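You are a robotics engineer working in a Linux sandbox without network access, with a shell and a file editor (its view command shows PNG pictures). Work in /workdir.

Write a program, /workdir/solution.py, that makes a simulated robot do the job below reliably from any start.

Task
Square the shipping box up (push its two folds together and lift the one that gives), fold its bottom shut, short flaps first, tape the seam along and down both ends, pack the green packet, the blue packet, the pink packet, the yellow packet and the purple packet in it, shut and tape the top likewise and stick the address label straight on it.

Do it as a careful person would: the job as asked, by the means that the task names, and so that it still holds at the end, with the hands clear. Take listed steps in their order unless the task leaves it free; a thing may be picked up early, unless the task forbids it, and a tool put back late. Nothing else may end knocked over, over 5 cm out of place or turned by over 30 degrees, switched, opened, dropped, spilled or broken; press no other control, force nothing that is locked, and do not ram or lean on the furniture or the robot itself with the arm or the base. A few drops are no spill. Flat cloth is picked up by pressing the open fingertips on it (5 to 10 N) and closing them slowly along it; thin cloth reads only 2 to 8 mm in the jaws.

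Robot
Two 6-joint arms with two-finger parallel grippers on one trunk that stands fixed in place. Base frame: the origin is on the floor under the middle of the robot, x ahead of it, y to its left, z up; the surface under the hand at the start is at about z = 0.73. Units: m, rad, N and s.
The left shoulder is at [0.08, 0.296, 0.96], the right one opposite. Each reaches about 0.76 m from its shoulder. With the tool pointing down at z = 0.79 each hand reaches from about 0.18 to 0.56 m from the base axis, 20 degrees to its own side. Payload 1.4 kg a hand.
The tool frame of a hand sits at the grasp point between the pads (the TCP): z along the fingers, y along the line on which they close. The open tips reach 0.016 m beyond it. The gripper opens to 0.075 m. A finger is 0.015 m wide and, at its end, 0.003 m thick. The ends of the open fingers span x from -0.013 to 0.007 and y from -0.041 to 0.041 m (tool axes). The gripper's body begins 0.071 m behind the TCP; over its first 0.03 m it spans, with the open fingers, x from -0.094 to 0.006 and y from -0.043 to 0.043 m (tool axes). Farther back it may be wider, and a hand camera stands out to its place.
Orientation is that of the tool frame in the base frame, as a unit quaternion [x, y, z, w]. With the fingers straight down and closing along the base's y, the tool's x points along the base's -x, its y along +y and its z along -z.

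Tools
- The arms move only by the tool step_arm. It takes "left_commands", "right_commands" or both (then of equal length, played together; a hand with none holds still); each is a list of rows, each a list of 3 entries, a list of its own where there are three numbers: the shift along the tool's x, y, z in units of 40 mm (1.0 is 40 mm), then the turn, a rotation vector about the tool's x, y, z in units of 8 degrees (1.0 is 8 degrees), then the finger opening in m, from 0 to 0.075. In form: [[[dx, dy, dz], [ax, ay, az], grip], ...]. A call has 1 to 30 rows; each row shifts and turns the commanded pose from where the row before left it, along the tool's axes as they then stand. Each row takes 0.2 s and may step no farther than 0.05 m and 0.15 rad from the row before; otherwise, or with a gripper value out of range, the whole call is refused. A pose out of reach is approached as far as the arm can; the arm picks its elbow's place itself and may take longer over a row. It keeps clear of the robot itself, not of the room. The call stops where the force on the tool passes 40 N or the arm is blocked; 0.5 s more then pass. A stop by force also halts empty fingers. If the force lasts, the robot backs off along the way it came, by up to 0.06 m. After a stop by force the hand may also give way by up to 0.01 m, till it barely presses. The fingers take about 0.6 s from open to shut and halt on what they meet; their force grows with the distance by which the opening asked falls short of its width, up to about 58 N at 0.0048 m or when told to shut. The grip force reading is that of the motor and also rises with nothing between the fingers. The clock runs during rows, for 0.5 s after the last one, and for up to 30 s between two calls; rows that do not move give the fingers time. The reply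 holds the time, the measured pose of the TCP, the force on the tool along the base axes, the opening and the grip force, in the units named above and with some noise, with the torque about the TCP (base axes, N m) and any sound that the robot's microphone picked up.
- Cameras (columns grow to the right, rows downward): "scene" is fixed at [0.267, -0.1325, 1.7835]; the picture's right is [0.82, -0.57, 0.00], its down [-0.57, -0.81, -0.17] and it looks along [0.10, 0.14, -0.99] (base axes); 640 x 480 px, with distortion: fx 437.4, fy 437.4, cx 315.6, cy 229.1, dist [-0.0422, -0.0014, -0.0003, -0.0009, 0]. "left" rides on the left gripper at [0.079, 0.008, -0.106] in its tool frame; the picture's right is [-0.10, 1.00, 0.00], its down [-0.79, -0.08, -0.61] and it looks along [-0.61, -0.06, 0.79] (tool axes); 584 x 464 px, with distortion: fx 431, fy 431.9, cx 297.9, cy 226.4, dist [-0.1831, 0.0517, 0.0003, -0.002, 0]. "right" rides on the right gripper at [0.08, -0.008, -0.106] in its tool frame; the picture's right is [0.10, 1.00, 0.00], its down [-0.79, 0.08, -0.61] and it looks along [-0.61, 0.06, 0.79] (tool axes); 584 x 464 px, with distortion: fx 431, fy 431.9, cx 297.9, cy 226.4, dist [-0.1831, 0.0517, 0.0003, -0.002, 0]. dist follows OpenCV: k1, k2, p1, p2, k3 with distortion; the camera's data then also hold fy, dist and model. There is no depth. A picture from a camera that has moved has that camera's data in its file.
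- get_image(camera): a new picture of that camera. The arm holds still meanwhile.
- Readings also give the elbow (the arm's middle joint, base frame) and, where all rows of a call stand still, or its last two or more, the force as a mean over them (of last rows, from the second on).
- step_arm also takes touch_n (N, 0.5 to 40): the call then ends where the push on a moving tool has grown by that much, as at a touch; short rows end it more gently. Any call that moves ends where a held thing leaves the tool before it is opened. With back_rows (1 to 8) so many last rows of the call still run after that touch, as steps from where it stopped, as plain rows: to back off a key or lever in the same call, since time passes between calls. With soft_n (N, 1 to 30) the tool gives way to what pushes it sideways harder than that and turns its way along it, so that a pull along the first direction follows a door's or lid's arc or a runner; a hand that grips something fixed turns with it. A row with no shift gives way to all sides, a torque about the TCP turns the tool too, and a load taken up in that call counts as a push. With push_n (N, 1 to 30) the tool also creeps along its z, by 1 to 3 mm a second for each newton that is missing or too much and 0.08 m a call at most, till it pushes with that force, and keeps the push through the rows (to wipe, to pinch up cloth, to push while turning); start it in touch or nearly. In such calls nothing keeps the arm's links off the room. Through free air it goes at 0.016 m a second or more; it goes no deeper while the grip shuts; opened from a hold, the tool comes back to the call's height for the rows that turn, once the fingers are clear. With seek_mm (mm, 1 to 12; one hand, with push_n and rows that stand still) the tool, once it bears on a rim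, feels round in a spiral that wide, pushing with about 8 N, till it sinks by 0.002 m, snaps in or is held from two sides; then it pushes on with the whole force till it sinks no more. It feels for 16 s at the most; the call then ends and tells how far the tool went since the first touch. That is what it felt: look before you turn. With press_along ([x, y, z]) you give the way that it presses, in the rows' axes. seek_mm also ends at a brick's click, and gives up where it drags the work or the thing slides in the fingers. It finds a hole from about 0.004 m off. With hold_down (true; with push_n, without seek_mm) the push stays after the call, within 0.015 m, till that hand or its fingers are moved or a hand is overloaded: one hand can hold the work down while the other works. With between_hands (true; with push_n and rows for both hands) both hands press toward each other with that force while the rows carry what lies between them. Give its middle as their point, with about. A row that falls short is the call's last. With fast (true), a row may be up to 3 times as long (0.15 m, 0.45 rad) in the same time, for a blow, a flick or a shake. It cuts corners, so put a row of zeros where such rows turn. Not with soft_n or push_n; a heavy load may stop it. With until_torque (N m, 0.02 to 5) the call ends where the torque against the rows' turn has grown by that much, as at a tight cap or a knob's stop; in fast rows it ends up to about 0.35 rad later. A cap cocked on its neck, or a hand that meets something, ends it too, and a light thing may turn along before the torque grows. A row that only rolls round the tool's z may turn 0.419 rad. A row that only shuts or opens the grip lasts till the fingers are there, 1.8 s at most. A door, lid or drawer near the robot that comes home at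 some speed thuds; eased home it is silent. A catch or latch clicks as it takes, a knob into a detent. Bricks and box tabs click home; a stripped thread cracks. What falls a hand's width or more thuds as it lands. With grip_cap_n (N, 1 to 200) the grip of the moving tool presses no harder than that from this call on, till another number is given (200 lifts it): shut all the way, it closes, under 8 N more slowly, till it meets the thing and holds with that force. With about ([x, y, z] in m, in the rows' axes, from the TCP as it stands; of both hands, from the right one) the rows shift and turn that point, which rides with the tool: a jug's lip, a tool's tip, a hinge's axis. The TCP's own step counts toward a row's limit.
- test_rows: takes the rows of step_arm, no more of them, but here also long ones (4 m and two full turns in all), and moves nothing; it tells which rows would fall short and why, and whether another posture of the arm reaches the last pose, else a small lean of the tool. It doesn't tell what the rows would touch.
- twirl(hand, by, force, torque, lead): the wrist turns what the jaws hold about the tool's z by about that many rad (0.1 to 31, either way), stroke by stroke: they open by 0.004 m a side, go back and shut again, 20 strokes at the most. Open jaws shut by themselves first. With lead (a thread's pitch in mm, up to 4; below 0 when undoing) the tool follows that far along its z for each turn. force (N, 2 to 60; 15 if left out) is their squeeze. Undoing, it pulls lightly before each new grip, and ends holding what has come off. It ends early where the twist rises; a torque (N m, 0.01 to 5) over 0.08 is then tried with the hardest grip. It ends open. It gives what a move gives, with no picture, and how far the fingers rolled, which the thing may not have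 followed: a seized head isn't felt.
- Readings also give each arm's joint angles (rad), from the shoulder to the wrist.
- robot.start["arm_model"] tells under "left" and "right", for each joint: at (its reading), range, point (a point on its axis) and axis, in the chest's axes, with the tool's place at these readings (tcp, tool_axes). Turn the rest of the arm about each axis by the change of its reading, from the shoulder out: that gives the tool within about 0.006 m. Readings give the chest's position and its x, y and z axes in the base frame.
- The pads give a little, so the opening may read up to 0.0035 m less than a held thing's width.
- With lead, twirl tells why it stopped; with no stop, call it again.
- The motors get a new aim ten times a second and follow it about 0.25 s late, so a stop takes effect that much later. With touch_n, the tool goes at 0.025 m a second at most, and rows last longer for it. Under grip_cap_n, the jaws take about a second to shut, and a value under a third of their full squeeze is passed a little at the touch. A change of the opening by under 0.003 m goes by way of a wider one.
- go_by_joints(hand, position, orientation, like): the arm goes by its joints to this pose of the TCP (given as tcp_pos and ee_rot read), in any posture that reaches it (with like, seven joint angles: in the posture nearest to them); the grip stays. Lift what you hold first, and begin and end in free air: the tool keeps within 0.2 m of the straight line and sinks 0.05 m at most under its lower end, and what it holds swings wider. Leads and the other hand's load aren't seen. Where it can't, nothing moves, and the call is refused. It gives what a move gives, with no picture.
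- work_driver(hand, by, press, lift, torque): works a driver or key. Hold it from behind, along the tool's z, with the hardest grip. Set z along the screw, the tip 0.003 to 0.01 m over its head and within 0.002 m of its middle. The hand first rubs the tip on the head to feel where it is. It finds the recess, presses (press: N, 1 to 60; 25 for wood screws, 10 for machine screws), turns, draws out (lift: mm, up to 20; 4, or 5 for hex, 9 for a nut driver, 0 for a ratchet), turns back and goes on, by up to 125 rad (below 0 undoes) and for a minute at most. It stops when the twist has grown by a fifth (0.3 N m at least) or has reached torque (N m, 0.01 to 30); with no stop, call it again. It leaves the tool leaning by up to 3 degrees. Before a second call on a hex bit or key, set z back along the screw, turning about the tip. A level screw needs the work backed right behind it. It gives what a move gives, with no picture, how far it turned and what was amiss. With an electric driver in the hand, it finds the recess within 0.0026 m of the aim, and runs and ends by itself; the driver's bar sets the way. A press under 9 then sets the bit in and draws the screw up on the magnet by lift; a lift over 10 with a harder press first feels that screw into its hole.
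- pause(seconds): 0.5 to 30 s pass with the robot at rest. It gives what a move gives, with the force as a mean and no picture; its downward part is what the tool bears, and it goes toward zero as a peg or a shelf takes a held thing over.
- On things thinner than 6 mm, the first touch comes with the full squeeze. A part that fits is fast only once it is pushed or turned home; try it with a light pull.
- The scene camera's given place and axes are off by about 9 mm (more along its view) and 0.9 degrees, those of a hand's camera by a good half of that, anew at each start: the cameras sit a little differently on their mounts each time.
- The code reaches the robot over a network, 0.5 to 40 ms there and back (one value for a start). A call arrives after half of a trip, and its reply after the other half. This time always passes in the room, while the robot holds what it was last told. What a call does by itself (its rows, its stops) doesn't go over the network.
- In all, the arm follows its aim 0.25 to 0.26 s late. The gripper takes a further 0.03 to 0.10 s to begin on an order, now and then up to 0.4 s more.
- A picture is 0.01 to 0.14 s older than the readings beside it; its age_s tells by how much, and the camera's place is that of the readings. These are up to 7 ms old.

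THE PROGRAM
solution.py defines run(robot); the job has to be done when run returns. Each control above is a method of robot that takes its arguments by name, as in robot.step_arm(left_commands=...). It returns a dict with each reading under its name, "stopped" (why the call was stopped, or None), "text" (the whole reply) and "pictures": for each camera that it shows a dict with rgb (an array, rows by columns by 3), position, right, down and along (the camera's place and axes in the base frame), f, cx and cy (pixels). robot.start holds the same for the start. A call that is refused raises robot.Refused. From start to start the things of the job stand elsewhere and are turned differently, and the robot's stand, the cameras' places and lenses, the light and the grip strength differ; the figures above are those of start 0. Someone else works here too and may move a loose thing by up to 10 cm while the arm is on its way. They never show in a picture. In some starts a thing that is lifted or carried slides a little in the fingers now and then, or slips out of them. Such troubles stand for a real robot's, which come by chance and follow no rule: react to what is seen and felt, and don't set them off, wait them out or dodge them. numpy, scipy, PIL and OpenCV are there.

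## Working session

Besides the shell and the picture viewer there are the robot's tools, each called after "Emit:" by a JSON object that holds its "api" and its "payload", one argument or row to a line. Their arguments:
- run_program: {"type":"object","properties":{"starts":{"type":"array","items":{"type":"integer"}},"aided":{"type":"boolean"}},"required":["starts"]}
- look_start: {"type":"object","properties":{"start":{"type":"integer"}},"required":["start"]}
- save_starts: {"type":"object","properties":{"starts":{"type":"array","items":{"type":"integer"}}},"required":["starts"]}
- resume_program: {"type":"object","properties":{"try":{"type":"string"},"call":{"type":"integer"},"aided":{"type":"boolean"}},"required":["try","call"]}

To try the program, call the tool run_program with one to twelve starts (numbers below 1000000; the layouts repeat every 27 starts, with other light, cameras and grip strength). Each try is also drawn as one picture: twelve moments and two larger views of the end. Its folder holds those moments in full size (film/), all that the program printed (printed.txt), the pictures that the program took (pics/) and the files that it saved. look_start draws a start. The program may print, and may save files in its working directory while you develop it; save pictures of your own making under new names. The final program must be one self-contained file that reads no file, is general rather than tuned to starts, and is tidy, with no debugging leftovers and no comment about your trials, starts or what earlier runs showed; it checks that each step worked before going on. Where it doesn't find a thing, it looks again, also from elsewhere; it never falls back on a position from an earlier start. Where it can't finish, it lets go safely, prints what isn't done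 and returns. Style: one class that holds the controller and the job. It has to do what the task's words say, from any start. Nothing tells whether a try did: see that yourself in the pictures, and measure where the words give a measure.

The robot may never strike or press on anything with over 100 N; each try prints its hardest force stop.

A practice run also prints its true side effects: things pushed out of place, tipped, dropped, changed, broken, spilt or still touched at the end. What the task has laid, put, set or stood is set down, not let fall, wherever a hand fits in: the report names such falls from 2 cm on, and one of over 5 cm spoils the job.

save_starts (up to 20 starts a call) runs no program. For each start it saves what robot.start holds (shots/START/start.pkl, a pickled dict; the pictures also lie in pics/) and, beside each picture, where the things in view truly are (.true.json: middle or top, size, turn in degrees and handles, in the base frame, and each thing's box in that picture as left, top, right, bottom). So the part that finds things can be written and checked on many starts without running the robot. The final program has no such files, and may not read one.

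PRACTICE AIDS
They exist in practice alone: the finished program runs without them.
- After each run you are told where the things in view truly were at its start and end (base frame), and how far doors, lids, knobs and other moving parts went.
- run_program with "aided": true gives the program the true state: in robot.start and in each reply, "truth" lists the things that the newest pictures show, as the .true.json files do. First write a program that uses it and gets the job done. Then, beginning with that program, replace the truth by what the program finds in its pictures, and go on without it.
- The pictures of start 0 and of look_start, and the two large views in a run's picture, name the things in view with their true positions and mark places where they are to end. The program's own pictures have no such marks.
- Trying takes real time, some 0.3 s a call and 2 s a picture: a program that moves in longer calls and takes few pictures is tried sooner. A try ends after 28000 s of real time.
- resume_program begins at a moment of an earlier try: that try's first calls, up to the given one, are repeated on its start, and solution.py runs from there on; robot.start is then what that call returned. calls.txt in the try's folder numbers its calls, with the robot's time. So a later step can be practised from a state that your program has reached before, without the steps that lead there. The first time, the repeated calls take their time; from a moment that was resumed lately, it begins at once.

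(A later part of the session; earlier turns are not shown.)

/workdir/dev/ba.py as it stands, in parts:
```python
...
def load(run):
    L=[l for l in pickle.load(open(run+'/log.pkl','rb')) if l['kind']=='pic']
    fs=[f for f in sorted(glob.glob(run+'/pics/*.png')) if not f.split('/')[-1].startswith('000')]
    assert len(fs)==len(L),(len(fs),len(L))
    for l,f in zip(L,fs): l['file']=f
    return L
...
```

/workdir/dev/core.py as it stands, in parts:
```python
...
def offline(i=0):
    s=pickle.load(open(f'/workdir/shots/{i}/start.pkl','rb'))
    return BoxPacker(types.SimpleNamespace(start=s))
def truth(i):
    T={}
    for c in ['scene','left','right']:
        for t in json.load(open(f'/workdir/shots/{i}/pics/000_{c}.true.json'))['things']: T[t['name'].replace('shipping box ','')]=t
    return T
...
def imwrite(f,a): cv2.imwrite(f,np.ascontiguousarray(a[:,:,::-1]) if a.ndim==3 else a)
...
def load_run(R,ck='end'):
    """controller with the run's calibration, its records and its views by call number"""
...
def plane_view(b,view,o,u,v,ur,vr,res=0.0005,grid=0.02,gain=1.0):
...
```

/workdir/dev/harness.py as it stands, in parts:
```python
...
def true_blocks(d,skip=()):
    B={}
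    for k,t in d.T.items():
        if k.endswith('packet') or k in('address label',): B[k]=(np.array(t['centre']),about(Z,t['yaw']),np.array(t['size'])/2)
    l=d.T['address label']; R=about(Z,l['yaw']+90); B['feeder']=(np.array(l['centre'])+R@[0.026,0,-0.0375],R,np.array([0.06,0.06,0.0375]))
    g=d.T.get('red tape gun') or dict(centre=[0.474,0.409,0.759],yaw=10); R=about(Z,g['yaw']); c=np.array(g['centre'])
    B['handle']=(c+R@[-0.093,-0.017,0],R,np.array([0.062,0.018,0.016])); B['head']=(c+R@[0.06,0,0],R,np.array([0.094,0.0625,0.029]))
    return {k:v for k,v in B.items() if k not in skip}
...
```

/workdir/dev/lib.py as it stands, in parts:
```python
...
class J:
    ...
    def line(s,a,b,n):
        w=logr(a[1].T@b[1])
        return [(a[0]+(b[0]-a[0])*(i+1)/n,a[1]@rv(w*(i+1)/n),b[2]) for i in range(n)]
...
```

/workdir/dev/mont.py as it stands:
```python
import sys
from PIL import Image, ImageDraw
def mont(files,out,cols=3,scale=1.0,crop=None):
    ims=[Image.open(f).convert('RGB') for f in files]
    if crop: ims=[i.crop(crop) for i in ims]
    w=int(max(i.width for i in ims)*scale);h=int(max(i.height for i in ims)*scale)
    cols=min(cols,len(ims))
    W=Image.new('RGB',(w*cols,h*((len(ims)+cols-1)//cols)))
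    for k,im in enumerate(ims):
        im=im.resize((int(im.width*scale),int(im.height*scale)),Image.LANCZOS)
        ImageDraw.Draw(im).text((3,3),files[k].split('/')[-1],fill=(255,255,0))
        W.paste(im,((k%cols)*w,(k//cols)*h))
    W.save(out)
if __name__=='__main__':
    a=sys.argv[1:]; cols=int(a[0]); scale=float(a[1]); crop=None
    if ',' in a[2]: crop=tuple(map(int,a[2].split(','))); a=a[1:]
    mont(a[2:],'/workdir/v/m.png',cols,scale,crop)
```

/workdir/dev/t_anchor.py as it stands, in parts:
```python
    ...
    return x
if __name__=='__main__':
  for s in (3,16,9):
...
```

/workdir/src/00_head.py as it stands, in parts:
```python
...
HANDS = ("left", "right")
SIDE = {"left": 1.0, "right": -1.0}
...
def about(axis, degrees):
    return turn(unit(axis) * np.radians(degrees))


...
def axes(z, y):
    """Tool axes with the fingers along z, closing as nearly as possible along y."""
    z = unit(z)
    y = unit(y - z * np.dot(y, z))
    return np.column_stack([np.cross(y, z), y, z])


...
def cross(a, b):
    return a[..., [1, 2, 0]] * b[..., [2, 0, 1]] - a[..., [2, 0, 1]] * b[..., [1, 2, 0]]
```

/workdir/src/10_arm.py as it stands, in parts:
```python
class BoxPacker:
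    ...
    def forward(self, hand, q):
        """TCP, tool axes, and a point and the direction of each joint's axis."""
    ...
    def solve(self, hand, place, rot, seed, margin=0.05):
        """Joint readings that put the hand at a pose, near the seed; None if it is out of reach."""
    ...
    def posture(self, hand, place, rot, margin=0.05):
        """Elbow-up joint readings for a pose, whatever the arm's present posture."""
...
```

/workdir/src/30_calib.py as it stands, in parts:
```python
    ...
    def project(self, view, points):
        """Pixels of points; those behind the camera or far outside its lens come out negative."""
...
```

View /workdir/v/a.png

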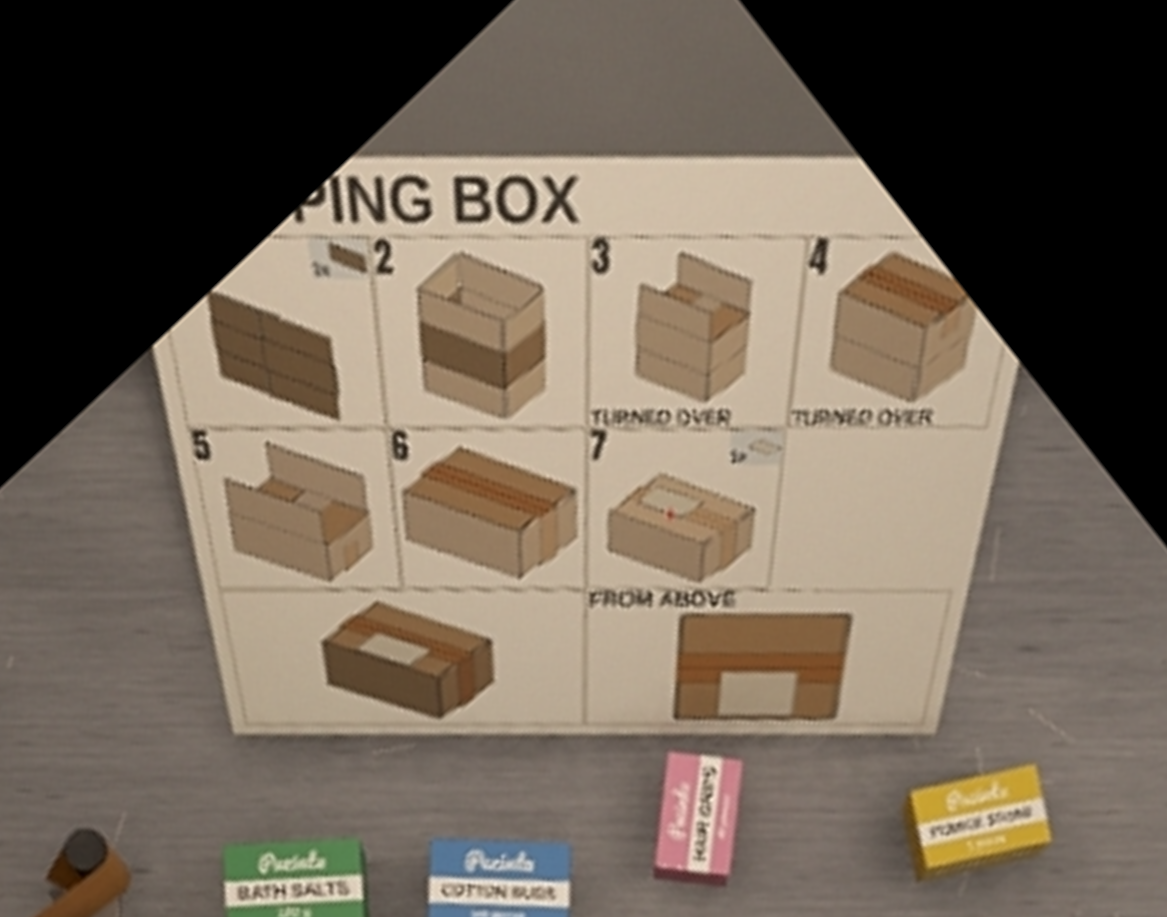

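```bash
cd /workdir; cat > /tmp/a.py <<'E'
exec(open('/workdir/dev/core.py').read())
b=offline(9)
def tumble_ok(hand,cx,cy,gam,p0,flip,up=0.02):
    s=SIDE[hand]; q=None; m=9
    for k in np.linspace(0,90,7):
        p=np.radians(p0+k); n=np.array([np.cos(p),0,-np.sin(p)])
        z=-s*Y*np.cos(np.radians(gam))+n*np.sin(np.radians(gam))
        R=axes(z,flip*s*np.cross(Y,n))
        a=np.radians(k); zc=0.735+0.0885*np.cos(a)+0.1365*np.sin(a)+0.02*np.sin(2*a)
        c=np.array([cx,cy+s*0.1235,zc])+about(Y,k)@[0,0,up]
        q=b.posture(hand,c-R[:,2]*0.015,R) if q is None else b.solve(hand,c-R[:,2]*0.015,R,q)
        if q is None: return -1
        lo,hi=b.chain[hand]['range'].T; m=min(m,(q-lo).min(),(hi-q).min())
    return m
for hand in HANDS:
  for flip in (1,-1):
    for gam in (30,45,60):
      for p0 in (-20,0,20):
        print(hand,flip,gam,p0,' | '.join(' '.join('%2d'%(np.degrees(m) if m>0 else -1) for m in [tumble_ok(hand,cx,cy,gam,p0,flip) for cx in (0.29,0.35,0.42,0.49)]) for cy in (0.0,0.1,0.2)))
E
python3 /tmp/a.py
```

```text
left 1 30 -20 -1 -1 -1 -1 | -1 -1 -1 -1 | -1 -1 -1 -1
left 1 30 0 -1 -1 -1 -1 | -1 -1 -1 -1 | -1 -1 -1 -1
left 1 30 20 -1 -1 10 11 |  7  8 -1 -1 | -1 -1 -1 -1
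left 1 45 -20 -1 -1 -1 -1 | -1 -1 -1 -1 | -1 -1 -1 -1
left 1 45 0 -1 -1 -1 -1 | -1 -1 -1 -1 | -1 -1 -1 -1
left 1 45 20 -1 -1 -1  3 |  3 13  5 -1 |  6 -1 -1 -1
left 1 60 -20 -1 -1 -1 -1 | -1 -1 -1 -1 | -1 -1 -1 -1
left 1 60 0 -1 -1 -1 -1 | -1 -1 -1 -1 | -1 -1 -1 -1
left 1 60 20 -1 -1 -1 -1 | -1 -1  4 -1 | 10  4 -1 -1
left -1 30 -20 -1 -1 -1 -1 | -1 -1 -1 -1 | -1 -1 -1 -1
left -1 30 0 -1 -1 -1 -1 | -1 -1 -1 -1 | -1 -1 -1 -1
left -1 30 20 -1 -1 -1 -1 | -1 -1 -1 -1 | -1 -1 -1 -1
left -1 45 -20 -1 -1 -1 -1 | -1 -1 -1 -1 | -1 -1 -1 -1
left -1 45 0 -1 -1 -1 -1 | -1 -1 -1 -1 | -1 -1 -1 -1
left -1 45 20 -1 -1 -1 -1 | -1 -1 -1 -1 | -1 -1 -1 -1
left -1 60 -20 -1 -1 -1 -1 | -1 -1 -1 -1 | -1 -1 -1 -1
left -1 60 0 -1 -1 -1 -1 | -1 -1 -1 -1 | -1 -1 -1 -1
left -1 60 20 -1 -1 -1 -1 | -1 -1 -1 -1 | -1 -1 -1 -1
right 1 30 -20 -1 -1 -1 -1 | -1 -1 -1 -1 | -1 -1 -1 -1
right 1 30 0 -1 -1 -1 -1 | -1 -1 -1 -1 | -1 -1 -1 -1
right 1 30 20 -1 -1 10 11 | -1 -1 -1  3 | -1 -1 -1 -1
right 1 45 -20 -1 -1 -1 -1 | -1 -1 -1 -1 | -1 -1 -1 -1
right 1 45 0 -1 -1 -1 -1 | -1 -1 -1 -1 | -1 -1 -1 -1
right 1 45 20 -1 -1 -1  3 | -1 -1 -1  7 | -1 -1 -1 -1
right 1 60 -20 -1 -1 -1 -1 | -1 -1 -1 -1 | -1 -1 -1 -1
right 1 60 0 -1 -1 -1 -1 | -1 -1 -1 -1 | -1 -1 -1 -1
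right 1 60 20 -1 -1 -1 -1 | -1 -1  3 -1 | -1 -1 -1 -1
right -1 30 -20 -1 -1 -1 -1 | -1 -1 -1 -1 | -1 -1 -1 -1
right -1 30 0 -1 -1 -1 -1 | -1 -1 -1 -1 | -1 -1 -1 -1
right -1 30 20 -1 -1 -1 -1 | -1 -1 -1 10 | -1 -1  7 17
right -1 45 -20 -1 -1 -1 -1 | -1 -1 -1 -1 | -1 -1 -1 -1
right -1 45 0 -1 -1 -1 -1 | -1 -1 -1 -1 | -1 -1 -1 -1
right -1 45 20 -1 -1 -1 -1 | -1 -1 -1 -1 |  7 10 16 -1
right -1 60 -20 -1 -1 -1 -1 | -1 -1 -1 -1 | -1 -1 -1 -1
right -1 60 0 -1 -1 -1 -1 | -1 -1 -1 -1 | -1 -1 -1 -1
right -1 60 20 -1 -1 -1 -1 |  8  8  5 -1 | 28 20 -1 -1
```

```bash
cd /workdir; sed -i 's/for p0 in (-20,0,20)/for p0 in (30,45,60,75)/' /tmp/a.py; python3 /tmp/a.py
```

```text
left 1 30 30 -1 11 13 -1 | 11  4 -1 -1 | -1 -1 -1 -1
left 1 30 45  9  9 -1 -1 | -1 -1 -1 -1 | -1 -1 -1 -1
left 1 30 60  5 -1 -1 -1 | -1 -1 -1 -1 | -1 -1 -1 -1
left 1 30 75 -1 -1 -1 -1 | -1 -1 -1 -1 | -1 -1 -1 -1
left 1 45 30 -1  5  6 -1 |  6  5 -1 -1 | -1 -1 -1 -1
left 1 45 45 -1 -1 -1 -1 | -1 -1 -1 -1 | -1 -1 -1 -1
left 1 45 60 -1 -1 -1 -1 | -1 -1 -1 -1 | -1 -1 -1 -1
left 1 45 75 -1 -1 -1 -1 | -1 -1 -1 -1 | -1 -1 -1 -1
left 1 60 30 -1 -1 -1 -1 | -1  3 -1 -1 | -1 -1 -1 -1
left 1 60 45 -1 -1 -1 -1 | -1 -1 -1 -1 | -1 -1 -1 -1
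left 1 60 60 -1 -1 -1 -1 | -1 -1 -1 -1 | -1 -1 -1 -1
left 1 60 75 -1 -1 -1 -1 | -1 -1 -1 -1 | -1 -1 -1 -1
left -1 30 30 -1 -1  6 -1 | -1 -1 -1 -1 | -1 -1 -1 -1
left -1 30 45 -1 -1 -1 -1 | -1 -1 -1 -1 | -1 -1 -1 -1
left -1 30 60 -1 -1 -1 -1 | -1 -1 -1 -1 | -1 -1 -1 -1
left -1 30 75 -1 -1 -1 -1 | -1 -1 -1 -1 | -1 -1 -1 -1
left -1 45 30 -1 -1 -1 -1 | -1 -1 -1 -1 | -1 -1 -1 -1
left -1 45 45 -1 -1 -1 -1 | -1 -1 -1 -1 | -1 -1 -1 -1
left -1 45 60 -1 -1 -1 -1 | -1 -1 -1 -1 | -1 -1 -1 -1
left -1 45 75 -1 -1 -1 -1 | -1 -1 -1 -1 | -1 -1 -1 -1
left -1 60 30 -1  2 -1 -1 | -1 -1 -1 -1 | -1 -1 -1 -1
left -1 60 45 -1 -1 -1 -1 | -1 -1 -1 -1 | -1 -1 -1 -1
left -1 60 60 -1 -1 -1 -1 | -1 -1 -1 -1 | -1 -1 -1 -1
left -1 60 75 -1 -1 -1 -1 | -1 -1 -1 -1 | -1 -1 -1 -1
right 1 30 30 -1 11 13 -1 | -1 -1 -1  3 | -1 -1 -1 -1
right 1 30 45  9  9 -1 -1 | -1 -1 -1 -1 | -1 -1 -1 -1
right 1 30 60  5 -1 -1 -1 | -1 -1 -1 -1 | -1 -1 -1 -1
right 1 30 75 -1 -1 -1 -1 | -1 -1 -1 -1 | -1 -1 -1 -1
right 1 45 30 -1  5  6 -1 | -1 -1  4 -1 | -1 -1 -1 -1
right 1 45 45 -1 -1 -1 -1 | -1 -1 -1 -1 | -1 -1 -1 -1
right 1 45 60 -1 -1 -1 -1 | -1 -1 -1 -1 | -1 -1 -1 -1
right 1 45 75 -1 -1 -1 -1 | -1 -1 -1 -1 | -1 -1 -1 -1
right 1 60 30 -1 -1 -1 -1 | -1 -1 -1 -1 | -1 -1 -1 -1
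right 1 60 45 -1 -1 -1 -1 | -1 -1 -1 -1 | -1 -1 -1 -1
right 1 60 60 -1 -1 -1 -1 | -1 -1 -1 -1 | -1 -1 -1 -1
right 1 60 75 -1 -1 -1 -1 | -1 -1 -1 -1 | -1 -1 -1 -1
right -1 30 30 -1 -1  6 -1 | -1 -1 11 -1 |  4 10 19 -1
right -1 30 45 -1 -1 -1 -1 |  5 16  5 -1 | 22 20 19 -1
right -1 30 60 -1 -1 -1 -1 | 12  5 -1 -1 | 13 12 -1 -1
right -1 30 75 -1 -1 -1 -1 | -1 -1 -1 -1 |  6  5 -1 -1
right -1 45 30 -1 -1 -1 -1 |  6 12  6 -1 | 24 26 -1 -1
right -1 45 45 -1 -1 -1 -1 | 11  4 -1 -1 | 27 12 -1 -1
right -1 45 60 -1 -1 -1 -1 | -1 -1 -1 -1 | 13 -1 -1 -1
right -1 45 75 -1 -1 -1 -1 | -1 -1 -1 -1 | -1 -1 -1 -1
right -1 60 30 -1  2 -1 -1 | 16  9 -1 -1 | 22 -1 -1 -1
right -1 60 45 -1 -1 -1 -1 | -1 -1 -1 -1 | -1 -1 -1 -1
right -1 60 60 -1 -1 -1 -1 | -1 -1 -1 -1 | -1 -1 -1 -1
right -1 60 75 -1 -1 -1 -1 | -1 -1 -1 -1 | -1 -1 -1 -1
```

```bash
cd /workdir; cat dev/e7.py; cat dev/t_tape.py dev/t_tape2.py; cat runs/020_start9/log.txt | cut -c1-220 | tail -40
```

```text
def main(d):
    d.swing(left=PARK,right=PARK); d.tell()
    c,G=np.array([0.474,0.409,0.759]),about(Z,10)
    take_gun(d,c,G,tool(20,0)); d.move(0.05,left=gun_way(d,c+Z*0.06,G))
    c2=np.array([0.42,0.40,0.759]); G2=about(Z,110)
    d.move(0.1,left=gun_way(d,c2+Z*0.06+Y*0.08,G2)); lay_gun(d,c2+Y*0.08,G2); d.tell('left'); d.say(d.T.get('red tape gun'))
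    c,G=(c2+Y*0.08,G2) if DRY else gun_truth(d)
    take_gun(d,c,G,tool(10,0,-Y)); d.move(0.05,left=gun_way(d,c+Z*0.12,G)); d.tell('left'); d.say(d.T.get('red tape gun'),gun_pose(d))
    t=about(Z,70)@X; S=np.array([0.38,0.05,0.7375])
    W=lambda s,z,a,f=0,pull=0:gun_way(d,S+t*s+Z*(z+0.012),gun_axes(t,a),ROLLER,-Z*f+t*pull)
    d.move(0.1,left=gun_way(d,np.array([0.38,0.42,0.97]),G))
    d.reach(0.15,left=W(0.1,0.12,-20)); d.move(left=W(0,0.03,-20))
    v=vantage(d,'right',S+t*0.05+Z*0.03,np.array([-0.15,1,-0.7]),0.27); d.reach(right=v); d.tell('right','scene'); d.say(d.T.get('red tape gun'),gun_pose(d))
    d.mark('ready')
    d.move(0.02,left=[W(0,0,-20),W(0,0,-20,5)]); d.tell('right')
    for s in (0.02,0.05,0.1):
        d.move(0.03,left=W(s,0,-20,5)); d.tell('right'); c,G=gun_pose(d); d.say('roller',c+G@ROLLER-S-t*s)
    d.move(0.03,left=[W(0.1,0,-20,0),W(0.13,0.03,-20,0)]); d.tell('right','scene')
    d.move(0.03,left=[W(0.15,0.06,-20,0)]); d.tell('right','scene')
exec(open('/workdir/dev/core.py').read())
b=offline(9)
for h in HANDS: print(h,b.chain[h]['range'].round(2).tolist(),b.chain[h]['point'].round(3).tolist())
def tool(lean_x,lean_y,y=Y,frame=np.eye(3)):
    return frame@axes([np.tan(np.radians(lean_x)),np.tan(np.radians(lean_y)),-1],np.array(y,float))
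ROLLER=np.array([0.139,-0.051,0])
def gun_axes(t,a):
    a=np.radians(a); u=-Z*np.cos(a)+t*np.sin(a); v=-Z*np.sin(a)-t*np.cos(a); return np.column_stack([u,v,np.cross(u,v)])
def margin(h,p,R):
    q=b.posture(h,p,R,0.02)
    if q is None: return -1
    lo,hi=b.chain[h]['range'].T
    return min((q-lo).min(),(hi-q).min())
import itertools
for name,h,Rg in (('n30','left',tool(30,0)),('n45','left',tool(45,0)),('n15','left',tool(15,0)),('r0','left',tool(0,0,-Y)),('r30','left',tool(30,0,-Y))):
    tg=np.array([-0.062,-0.0175,-0.019])-Rg[:,2]*0.015
    for top in (0.917,0.835):
        res=[]
        for phi in range(-180,180,20):
            t=about(Z,phi)@X; best=(-1,)
            for cx in (0.28,0.34,0.4,0.46):
                for cy in (-0.1,-0.03,0.04,0.11,0.18,0.25):
                    c=np.array([cx,cy,top]); m=9
                    for s,z,a in ((0.132,0.012,-45),(-0.132,0.012,-5),(-0.132,-0.055,0),(0.132,-0.06,-50),(0.14,-0.07,-25)):
                        G=gun_axes(t,a); m=min(m,margin(h,c+t*s+Z*z+G@(tg-ROLLER),G@Rg))
                        if m<=best[0] or m<0: break
                    if m>best[0]: best=(round(m,2),cx,cy)
            if best[0]>0: res.append((phi,)+tuple(map(float,best)))
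        print(name,top,res,flush=True)
exec(open('/workdir/dev/t_tape.py').read().split('import itertools')[0])
rng=np.random.default_rng(0)
def anyq(h,p,R):
    q=b.posture(h,p,R,0.02)
    lo,hi=b.chain[h]['range'].T
    for i in range(12):
        if q is not None: break
        q=b.solve(h,p,R,rng.uniform([-1.5,-1,0.3,-1.4,0.2,-2],[1.5,1.5,2.8,1.4,2.9,2]),0.02)
    return q
Rg=tool(30,0); tg=np.array([-0.062,-0.0175,-0.019])-Rg[:,2]*0.015
for top in (0.835,0.917):
  for phi,cx,cy in ((0,0.35,0.1),(-30,0.35,0.1),(-30,0.4,0.0),(-60,0.35,0.1),(180,0.4,0.3),(-150,0.4,0.3)):
    t=about(Z,phi)@X; c=np.array([cx,cy,top]); print(top,phi,cx,cy)
    for s,z,a in ((-0.132,-0.055,0),(-0.132,0.012,-5),(0.132,0.012,-45),(0.132,-0.06,-50),(0.14,-0.07,-25)):
        G=gun_axes(t,a); p=c+t*s+Z*z+G@(tg-ROLLER); q=anyq('left',p,G@Rg); print('   ',p.round(2),None if q is None else q.round(2))
#9 18.3 |l [0.46  0.425 0.753] e[ 2.2 -0.9  3.3] 0.8d F[-0.2  0.6 -2.1] g21.4/60  
#10 19.2 |l [0.46  0.426 0.752] e[ 1.3 -0.2  1.4] 0.5d F[-0.1  0.3 -1.4] g21.4/60  
#11 21.6 |l [0.46  0.425 0.753] e[ 1.6 -1.4  2.2] 0.5d F[-0.1  0.5 -2. ] g49.8/0  
#12 23.1 |l [0.46  0.426 0.829] e[ 1.7  0.  -1.8] 0.4d F[0.  0.1 1.5] g49.8/0  
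#13 BOX [0.415, 0.185, 0.732] yaw -90.0 tilt 0 OLD backT=0 backW=178 frontB=0 frontT=0 leftB=0 leftT=0 leftW=2
#13 {'name': 'red tape gun', 'centre': [0.425, 0.479, 0.759], 'size': [0.307, 0.125, 0.058], 'yaw': 110.0, 'tilt': 0, 'foot_top_z': [0.73, 0.788], 'handles': [[0.473, 0.397, 0.759]], 'call': 13}
#14 29.7 |l [0.443 0.432 0.837] e[-0.7  0.3  0.4] 0.5d F[ 0.4 -0.2  0.4] g49.8/0  
#15 31.2 |l [0.461 0.43  0.835] e[-0.2 -0.7  1. ] 0.3d F[ 0.3  0.2 -0.3] g49.8/0  
#16 33.1 |l [0.459 0.429 0.754] e[-1.9 -1.4 -0.8] 0.8d F[ 0.3  0.3 -0.3] g49.8/0  
#17 34.8 |l [0.459 0.429 0.753] e[-2.  -1.4 -1.9] 0.6d F[0.  0.1 0.1] g21.6/60  
#18 37.8 |l [0.463 0.43  0.871] e[ 1.7 -0.5 -1.5] 0.3d F[-0.1 -0.4  1.1] g21.6/59  
#19 BOX [0.415, 0.185, 0.732] yaw -90.0 tilt 0  backT=0 backW=178 frontB=0 frontT=0 leftB=0 leftT=0 leftW=2
#19 {'name': 'red tape gun', 'centre': [0.429, 0.479, 0.876], 'size': [0.307, 0.125, 0.058], 'yaw': 109.0, 'tilt': 0, 'foot_top_z': [0.846, 0.906], 'handles': [[0.476, 0.397, 0.876]], 'call': 19} (array([0.4269, 0.4786, 
       [ 0.9409, -0.3387,  0.0034],
       [-0.0036, -0.    ,  1.    ]]))
#20 39.6 |l [0.418 0.369 0.962] e[ 1.9 -2.6 -1.7] 0.3d F[0.1 0.2 0.4] g21.6/60  
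#21 45.1 |l [0.433 0.175 1.07 ] e[ 1.1 -0.5  4.1] 1.1d F[-0.9  0.2 -0.3] g21.6/60  
#22 47.1 |l [0.399 0.083 0.975] e[ 0.9  1.  -1. ] 0.3d F[-2.   1.   0.1] g21.6/60  
#23 53.0 |r [ 0.438 -0.025  0.86 ] e[ 24.7 -17.   23.2] 4.3d F[ 0.1  3.7 -3.8] g74.8/0  
#25 BOX [0.415, 0.185, 0.732] yaw -90.0 tilt 0  backB=0 backT=0 backW=178 frontB=0 leftB=0 leftW=2
#25 {'name': 'red tape gun', 'centre': [0.379, 0.073, 0.905], 'size': [0.307, 0.125, 0.058], 'yaw': -121.0, 'tilt': 87, 'foot_top_z': [0.739, 1.071], 'handles': [[0.397, 0.109, 0.991]], 'call': 25} (array([0.3792, 0.0694
       [-0.2328, -0.924 ,  0.3035],
       [-0.9642,  0.2601,  0.0522]]))
#25 MARK ready
#26 56.2 |l [0.405 0.096 0.952] e[ 7.1 14.8  6.1] 5.4d F[ 6.  -6.7 -8.4] g21.7/59  
#27 BOX [0.415, 0.185, 0.732] yaw -90.0 tilt 0  backB=0 backT=0 backW=178 frontB=0 frontT=0 leftB=0 leftW=2
#28 57.6 |l [0.409 0.106 0.952] e[3.9 5.2 6. ] 3.4d F[ 1.5 -1.9 -6.7] g21.7/60  
#29 BOX [0.415, 0.185, 0.732] yaw -90.0 tilt 0  backB=0 backT=0 backW=178 frontB=0 frontT=0 leftW=2
#29 roller [0.0134 0.0119 0.0164]
#30 59.2 |l [0.415 0.128 0.952] e[ 0.1 -1.   5.2] 1.7d F[ 1.2 -0.1 -6.1] g21.7/60  
#31 BOX [0.415, 0.185, 0.732] yaw -90.0 tilt 0  backB=0 backT=0 backW=178 frontB=0 frontT=0 leftW=2
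#31 roller [0.0051 0.0001 0.0167]
#32 61.6 |l [0.434 0.173 0.951] e[ 2.  -2.8  4.7] 1.4d F[-0.8  1.4 -5.7] g21.7/60  
#33 BOX [0.415, 0.185, 0.732] yaw -90.0 tilt 0  backB=0 backT=0 backW=178 frontB=0 frontT=0 leftT=0 leftW=2
#33 roller [ 0.0054 -0.005   0.0168]
#34 64.6 |l [0.445 0.203 0.982] e[ 2.8 -0.7  5.6] 1.2d F[-1.7  0.9 -0.3] g21.7/60  
#36 BOX [0.415, 0.185, 0.732] yaw -90.0 tilt 0  backB=0 backT=0 backW=178 frontB=0 frontT=0 leftW=2
#37 66.6 |l [0.452 0.223 1.012] e[2.7 0.8 6. ] 1.5d F[-1.5  0.4 -0.5] g21.7/60  
#39 BOX [0.415, 0.185, 0.732] yaw -90.0 tilt 0  backB=0 backT=0 backW=178 frontB=0 frontT=0 leftW=2
#39 MARK end
```

View /workdir/runs/020_start9/film.png

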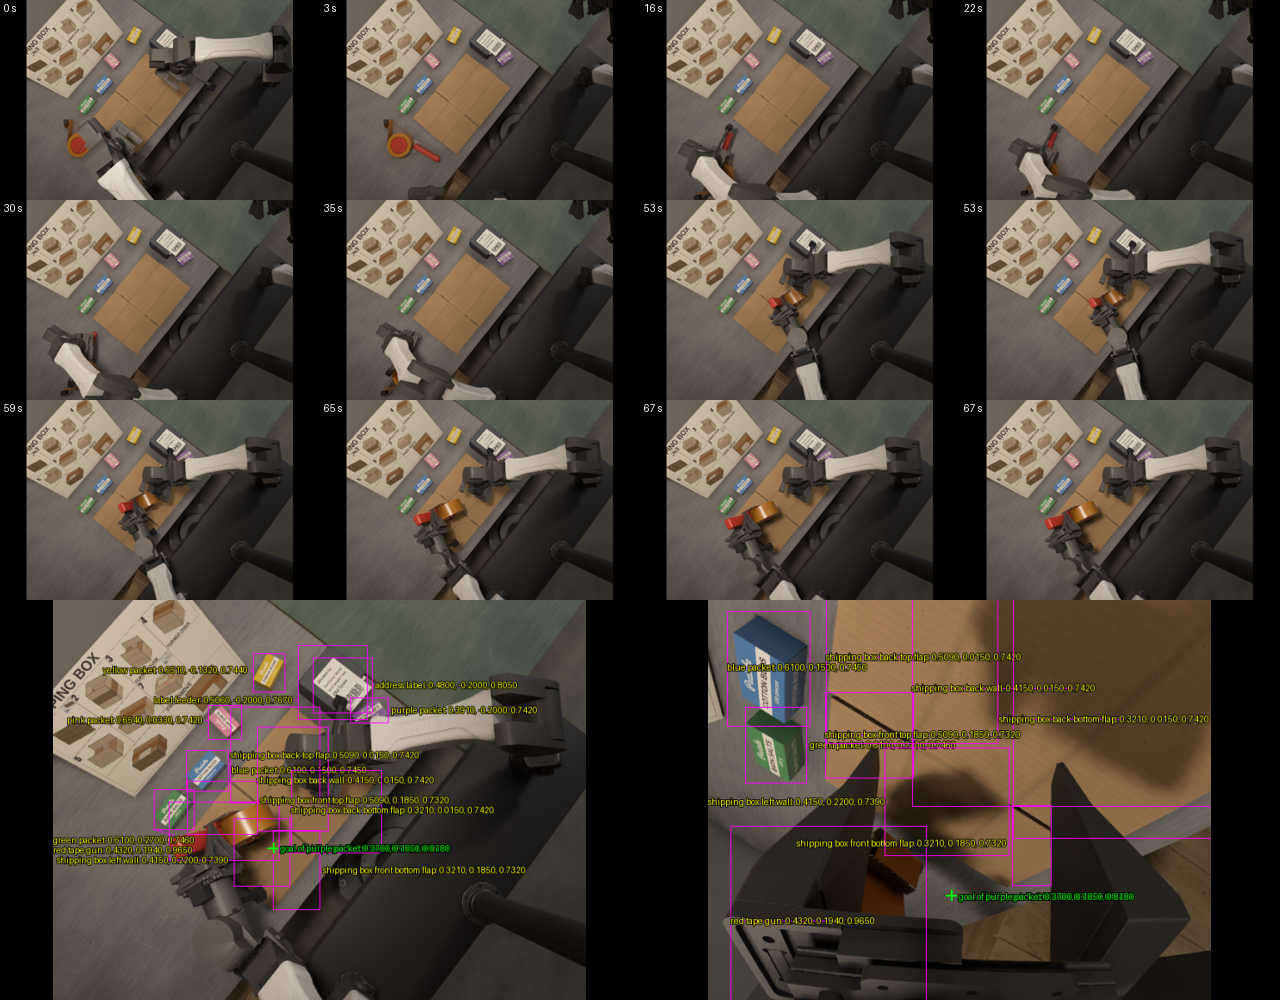

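```bash
cd /workdir; cat > /tmp/a.py <<'E'
exec(open('/workdir/dev/core.py').read())
b,rec,V=load_run('runs/016_start9')
for h in HANDS:
    p,R,pts,sp=b.forward(h,np.array([0,0,np.pi/2,0,np.pi/2,0])); print(h,p,'\n',R,'\n',pts,'\n',sp)
print(b.state.keys())
s=pickle.load(open('shots/9/start.pkl','rb')); print(s['arm_model']['left'])
v=V[2]
im=plane_view(b,v,np.array([0,0,0.89]),-Y,X,(-0.5,0.5),(-0.2,0.4),0.001,0.05,1.8)
imwrite('v/a.png',im)
E
python3 /tmp/a.py
```

```text
left [0.5653 0.2942 1.2467] 
 [[ 0.014   0.0111  0.9998]
 [ 0.0006  0.9999 -0.0111]
 [-0.9999  0.0007  0.014 ]] 
 [[0.0646 0.3    0.9188]
 [0.084  0.2997 0.96  ]
 [0.0804 0.2995 1.224 ]
 [0.3245 0.2968 1.2874]
 [0.3979 0.296  1.3279]
 [0.4338 0.2956 1.2889]] 
 [[ 0.014   0.0005 -0.9999]
 [ 0.011   0.9999  0.0007]
 [ 0.011   0.9999  0.0007]
 [ 0.011   0.9999  0.0007]
 [-0.014  -0.0005  0.9999]
 [-0.9998  0.0111 -0.014 ]]
right [ 0.5588 -0.3058  1.2463] 
 [[ 0.014   0.011   0.9998]
 [ 0.0005  0.9999 -0.011 ]
 [-0.9999  0.0007  0.014 ]] 
 [[ 0.058  -0.3     0.9184]
 [ 0.0774 -0.3002  0.9596]
 [ 0.0738 -0.3004  1.2236]
 [ 0.3179 -0.3031  1.287 ]
 [ 0.3914 -0.3039  1.3275]
 [ 0.4272 -0.3044  1.2885]] 
 [[-0.014  -0.0005  0.9999]
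 [ 0.011   0.9999  0.0007]
 [ 0.011   0.9999  0.0007]
 [ 0.011   0.9999  0.0007]
 [ 0.014   0.0005 -0.9999]
 [ 0.9998 -0.011   0.014 ]]
dict_keys(['stopped', 'text', 'clock', 'left_tcp_pos', 'left_ee_rot', 'left_ft_force', 'left_mean force', 'left_moment', 'left_finger_gap', 'left_finger_force', 'left_joint angles', 'left_elbow', 'right_tcp_pos', 'right_ee_rot', 'right_ft_force', 'right_mean force', 'right_moment', 'right_finger_gap', 'right_finger_force', 'right_joint angles', 'right_elbow', 'chest position', 'chest axes', 'truth'])
{'at': [0.17488, 0.09547, 0.0, 1.56731, 1.47411, 1.57656, 0.17471], 'range': [[-2.58309, 3.01942], [-1.53589, 2.05949], [0.0, 0.0], [0.03491, 3.05433], [-1.53589, 1.53589], [0.03491, 3.10669], [-2.05949, 2.05949]], 'point': [[0.06, 0.3, -0.0409], [0.0797, 0.2965, 0.0], [0.0797, 0.2965, 0.0], [0.1045, 0.2921, 0.2628], [0.3502, 0.2487, 0.3], [0.3894, 0.2418, 0.2262], [0.3507, 0.2488, 0.1907]], 'axis': [[0.0, 0.0, -1.0], [0.174, 0.9847, 0.0], [0.0, 0.0, 0.0], [0.174, 0.9847, 0.0], [0.174, 0.9847, 0.0], [0.9847, -0.174, 0.0047], [-0.0056, -0.0048, 1.0]], 'slides': [False, False, False, False, False, False, False], 'tcp': [0.3074, 0.2495, 0.0595], 'tool_axes': [[-1.0, 0.0002, -0.0056], [0.0002, 1.0, 0.0048], [0.0056, 0.0048, -1.0]]}
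```

View /workdir/v/a.png

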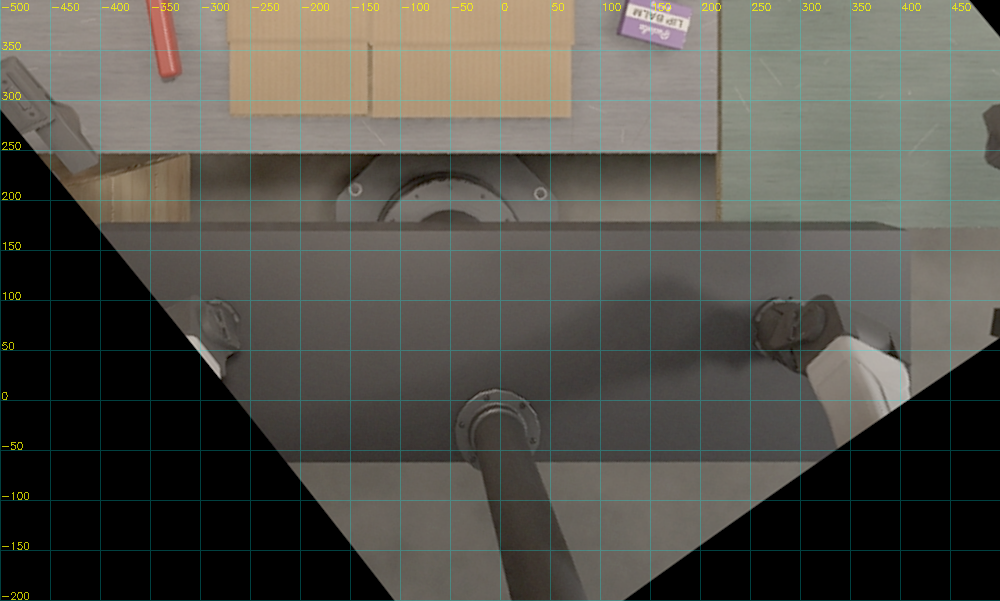

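```bash
cd /workdir; cat > dev/plot.py <<'E'
exec(open('/workdir/dev/core.py').read())
S=400
def px(p): return (int((0.62-p[1])*S*16),int((0.85-p[0])*S*16))
def rect(im,c,yaw,sz,col,fill=False):
    R=about(Z,yaw)[:2,:2]; P=[np.array(c[:2])+R@[a*sz[0]/2,b*sz[1]/2] for a,b in((1,1),(1,-1),(-1,-1),(-1,1))]
    P=np.array([px(p) for p in P])
    cv2.fillPoly(im,[P],col,cv2.LINE_AA,4) if fill else cv2.polylines(im,[P],True,col,1,cv2.LINE_AA,4)
def layout(i):
    T=truth(i); im=np.full((300,420,3),255,'u1')
    rect(im,(0.05,0),0,(0.23,0.82),(190,190,190),True)
    b=T['shipping box']; F=about(Z,b['yaw']+90); c=np.array(b['centre'])
    rect(im,c+F@[0,-0.085,0],b['yaw']+90,(0.273,0.41),(200,140,60))
    cv2.line(im,px(c+F@[-0.165,0.5,0]),px(c+F@[-0.165,-0.45,0]),(0,0,0),1,cv2.LINE_AA,4)
    for k,col in (('green',(0,160,0)),('blue',(0,0,255)),('pink',(255,120,160)),('yellow',(220,200,0)),('purple',(140,0,200))):
        t=T.get(k+' packet')
        if t: rect(im,t['centre'],t['yaw'],t['size'],col,True)
    l=T.get('address label')
    if l:
        R=about(Z,l['yaw']+90); rect(im,np.array(l['centre'])+R@[0.026,0,0],l['yaw']+90,(0.12,0.118),(60,60,60)); rect(im,l['centre'],l['yaw'],l['size'],(0,0,0))
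    g=T.get('red tape gun')
    if g: rect(im,g['centre'],g['yaw'],g['size'],(255,0,0))
    for s in (1,-1): cv2.circle(im,px((0.08,s*0.296)),int(0.46*S*16),(0,200,200),1,cv2.LINE_AA,4)
    cv2.putText(im,'%d x%.3f y%.3f %d'%(i,c[0],c[1],b['yaw']+90),(2,12),0,0.45,(0,0,0))
    return im
if __name__=='__main__':
    I=[layout(i) for i in range(27)]+[np.full((300,420,3),255,'u1')]
    imwrite('v/a.png',cv2.resize(np.vstack([np.hstack(I[k:k+4]) for k in range(0,28,4)]),None,fx=0.8,fy=0.8,interpolation=cv2.INTER_AREA))
E
python3 dev/plot.py
```

```text
(no output)
```

View /workdir/v/a.png

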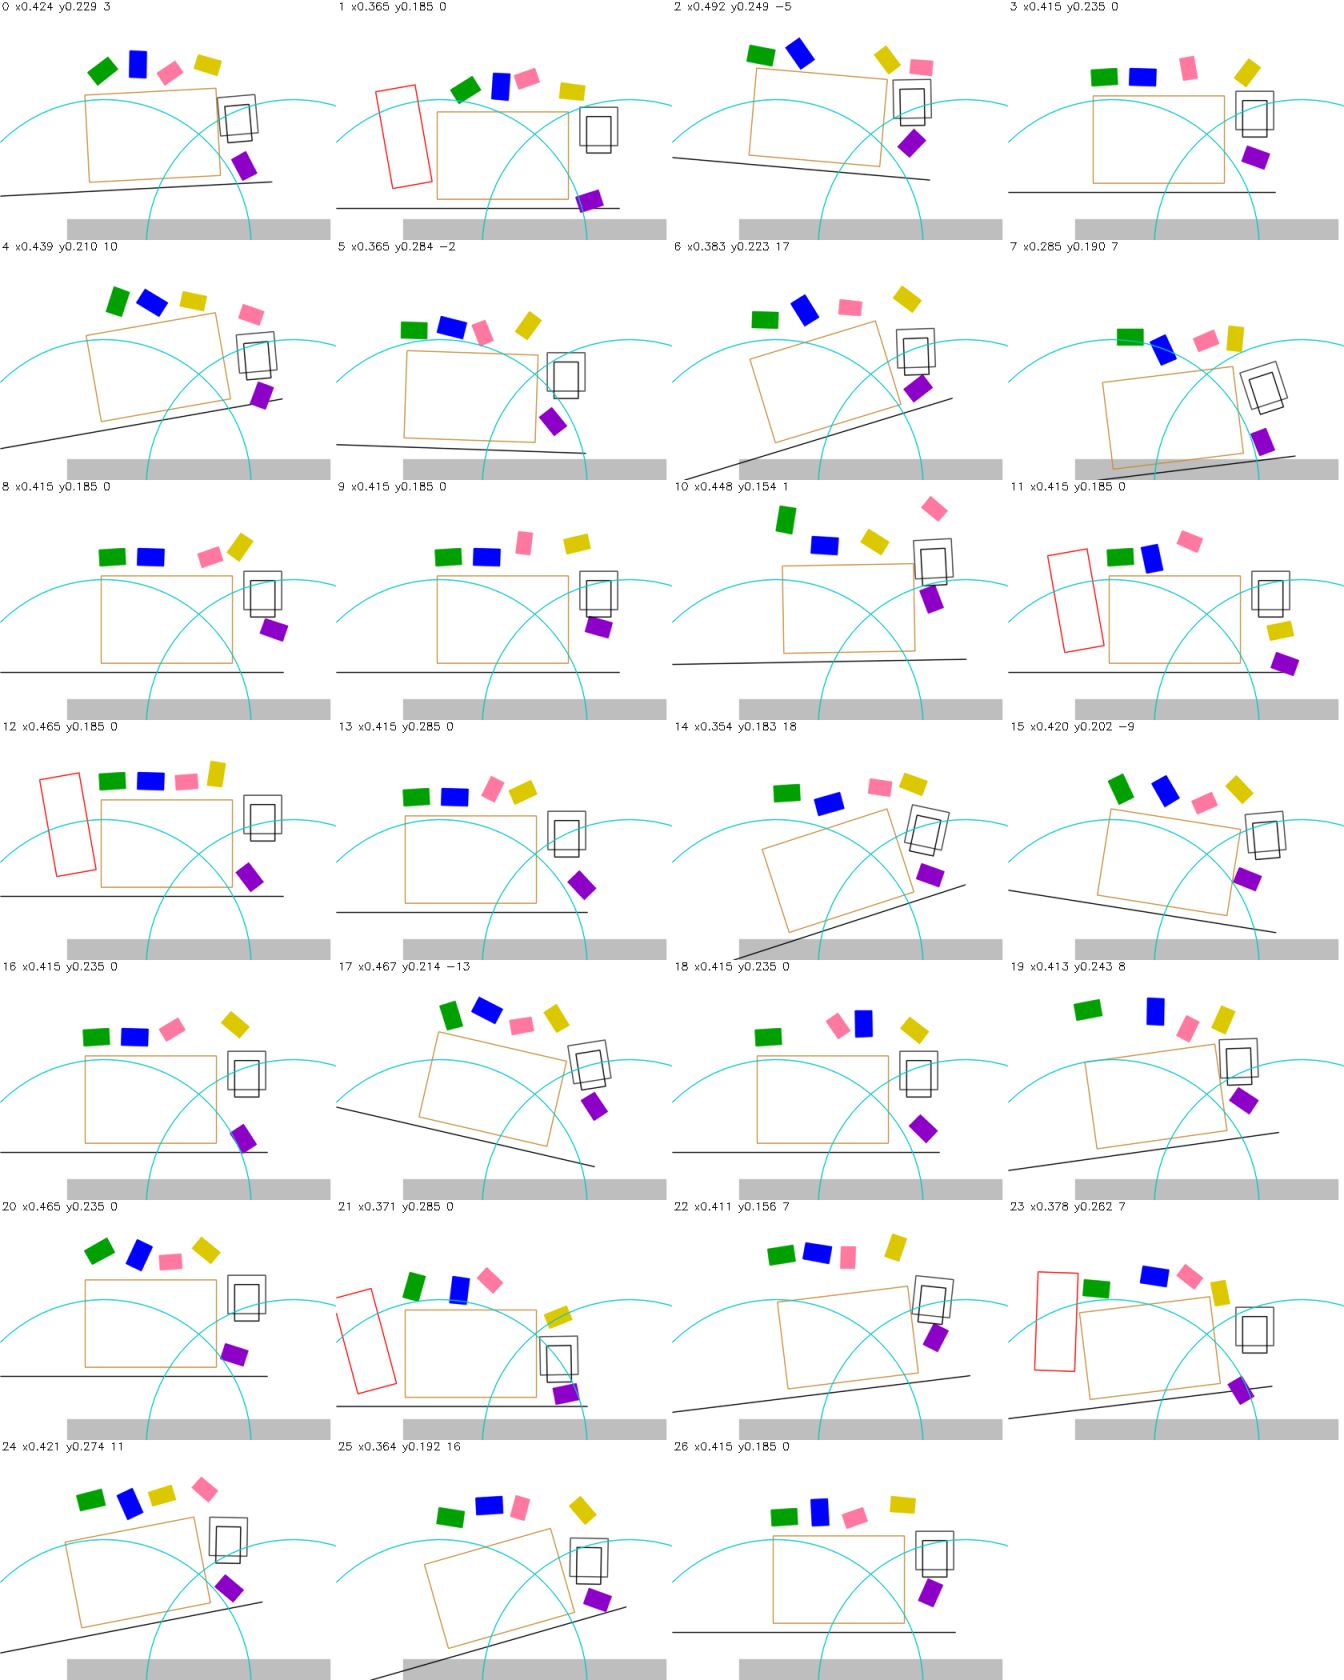

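```bash
cd /workdir; ls runs/021_start9 runs/022_start9 runs/023_start9 runs/019_start9 runs/018_start9| grep png | tr '\n' ' '; cat > /tmp/a.py <<'E'
exec(open('/workdir/dev/core.py').read())
import os
best=[]
for R in sorted(glob.glob('runs/0*_start9')):
    if not os.path.exists(R+'/rec.pkl'): continue
    try: b,rec,V=load_run(R)
    except Exception as e: print(R,e); continue
    for n,v in V.items():
        g=v['truth'].get('red tape gun')
        if g and g['tilt']<3 and v['name']!='scene':
            G=about(Z,g['yaw']); c=np.array(g['centre']); p=b.project(v,np.array([c+G@[0.14,-0.04,0],c+G@[0.0,0,0]]))
            if (p>20).all() and (p[:,0]<560).all() and (p[:,1]<330).all(): best.append((np.linalg.norm(v['place']-c-G@[0.12,-0.03,0]),R,n,v['name'],(G.T@(v['place']-c)).round(2)))
for x in sorted(best,key=lambda x:x[0])[:20]: print(x)
E
python3 /tmp/a.py
```

```text
film.png v0002_scene.png v0004_left.png v0007_left.png film.png v0002_scene.png v0004_left.png v0007_left.png v0009_left.png v0012_left.png v0014_right.png v0017_right.png v0020_right.png v0023_right.png v0026_right.png v0029_right.png film.png v0028_right.png v0031_right.png v0033_right.png v0035_right.png v0038_right.png v0040_right.png v0042_right.png v0045_right.png v0047_right.png v0049_right.png v0052_right.png v0054_right.png v0056_right.png film.png v0032_scene.png v0037_scene.png v0042_scene.png v0047_scene.png film.png v0002_scene.png v0008_scene.png v0010_scene.png v0012_scene.png v0014_scene.png v0016_scene.png v0018_scene.png v0020_scene.png v0022_scene.png v0024_scene.png v0026_scene.png v0028_scene.png v0030_scene.png (np.float64(0.32693471013949743), 'runs/020_start9', 13, 'left', array([-0.17, -0.  ,  0.14]))
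(np.float64(0.3449805836327454), 'runs/019_start9', 4, 'left', array([-0.19, -0.  ,  0.14]))
(np.float64(0.353976007064801), 'runs/018_start9', 4, 'left', array([-0.09,  0.  ,  0.29]))
(np.float64(0.5531182823625891), 'runs/008_start9', 31, 'right', array([-0.22, -0.41,  0.21]))
(np.float64(0.6070704216824978), 'runs/008_start9', 28, 'right', array([-0.23, -0.49,  0.19]))
(np.float64(0.6376711916168271), 'runs/008_start9', 25, 'right', array([-0.24, -0.54,  0.14]))
(np.float64(0.6718865618699009), 'runs/008_start9', 19, 'right', array([-0.25, -0.58,  0.12]))
(np.float64(0.6800825144690325), 'runs/008_start9', 14, 'right', array([-0.25, -0.59,  0.11]))
```

```bash
cd /workdir; python3 dev/mont.py 3 0.9 runs/018_start9/v0004_left.png runs/019_start9/v0004_left.png runs/019_start9/v0014_right.png runs/019_start9/v0020_right.png runs/021_start9/v0028_right.png runs/021_start9/v0042_right.png
```

```text
(no output)
```

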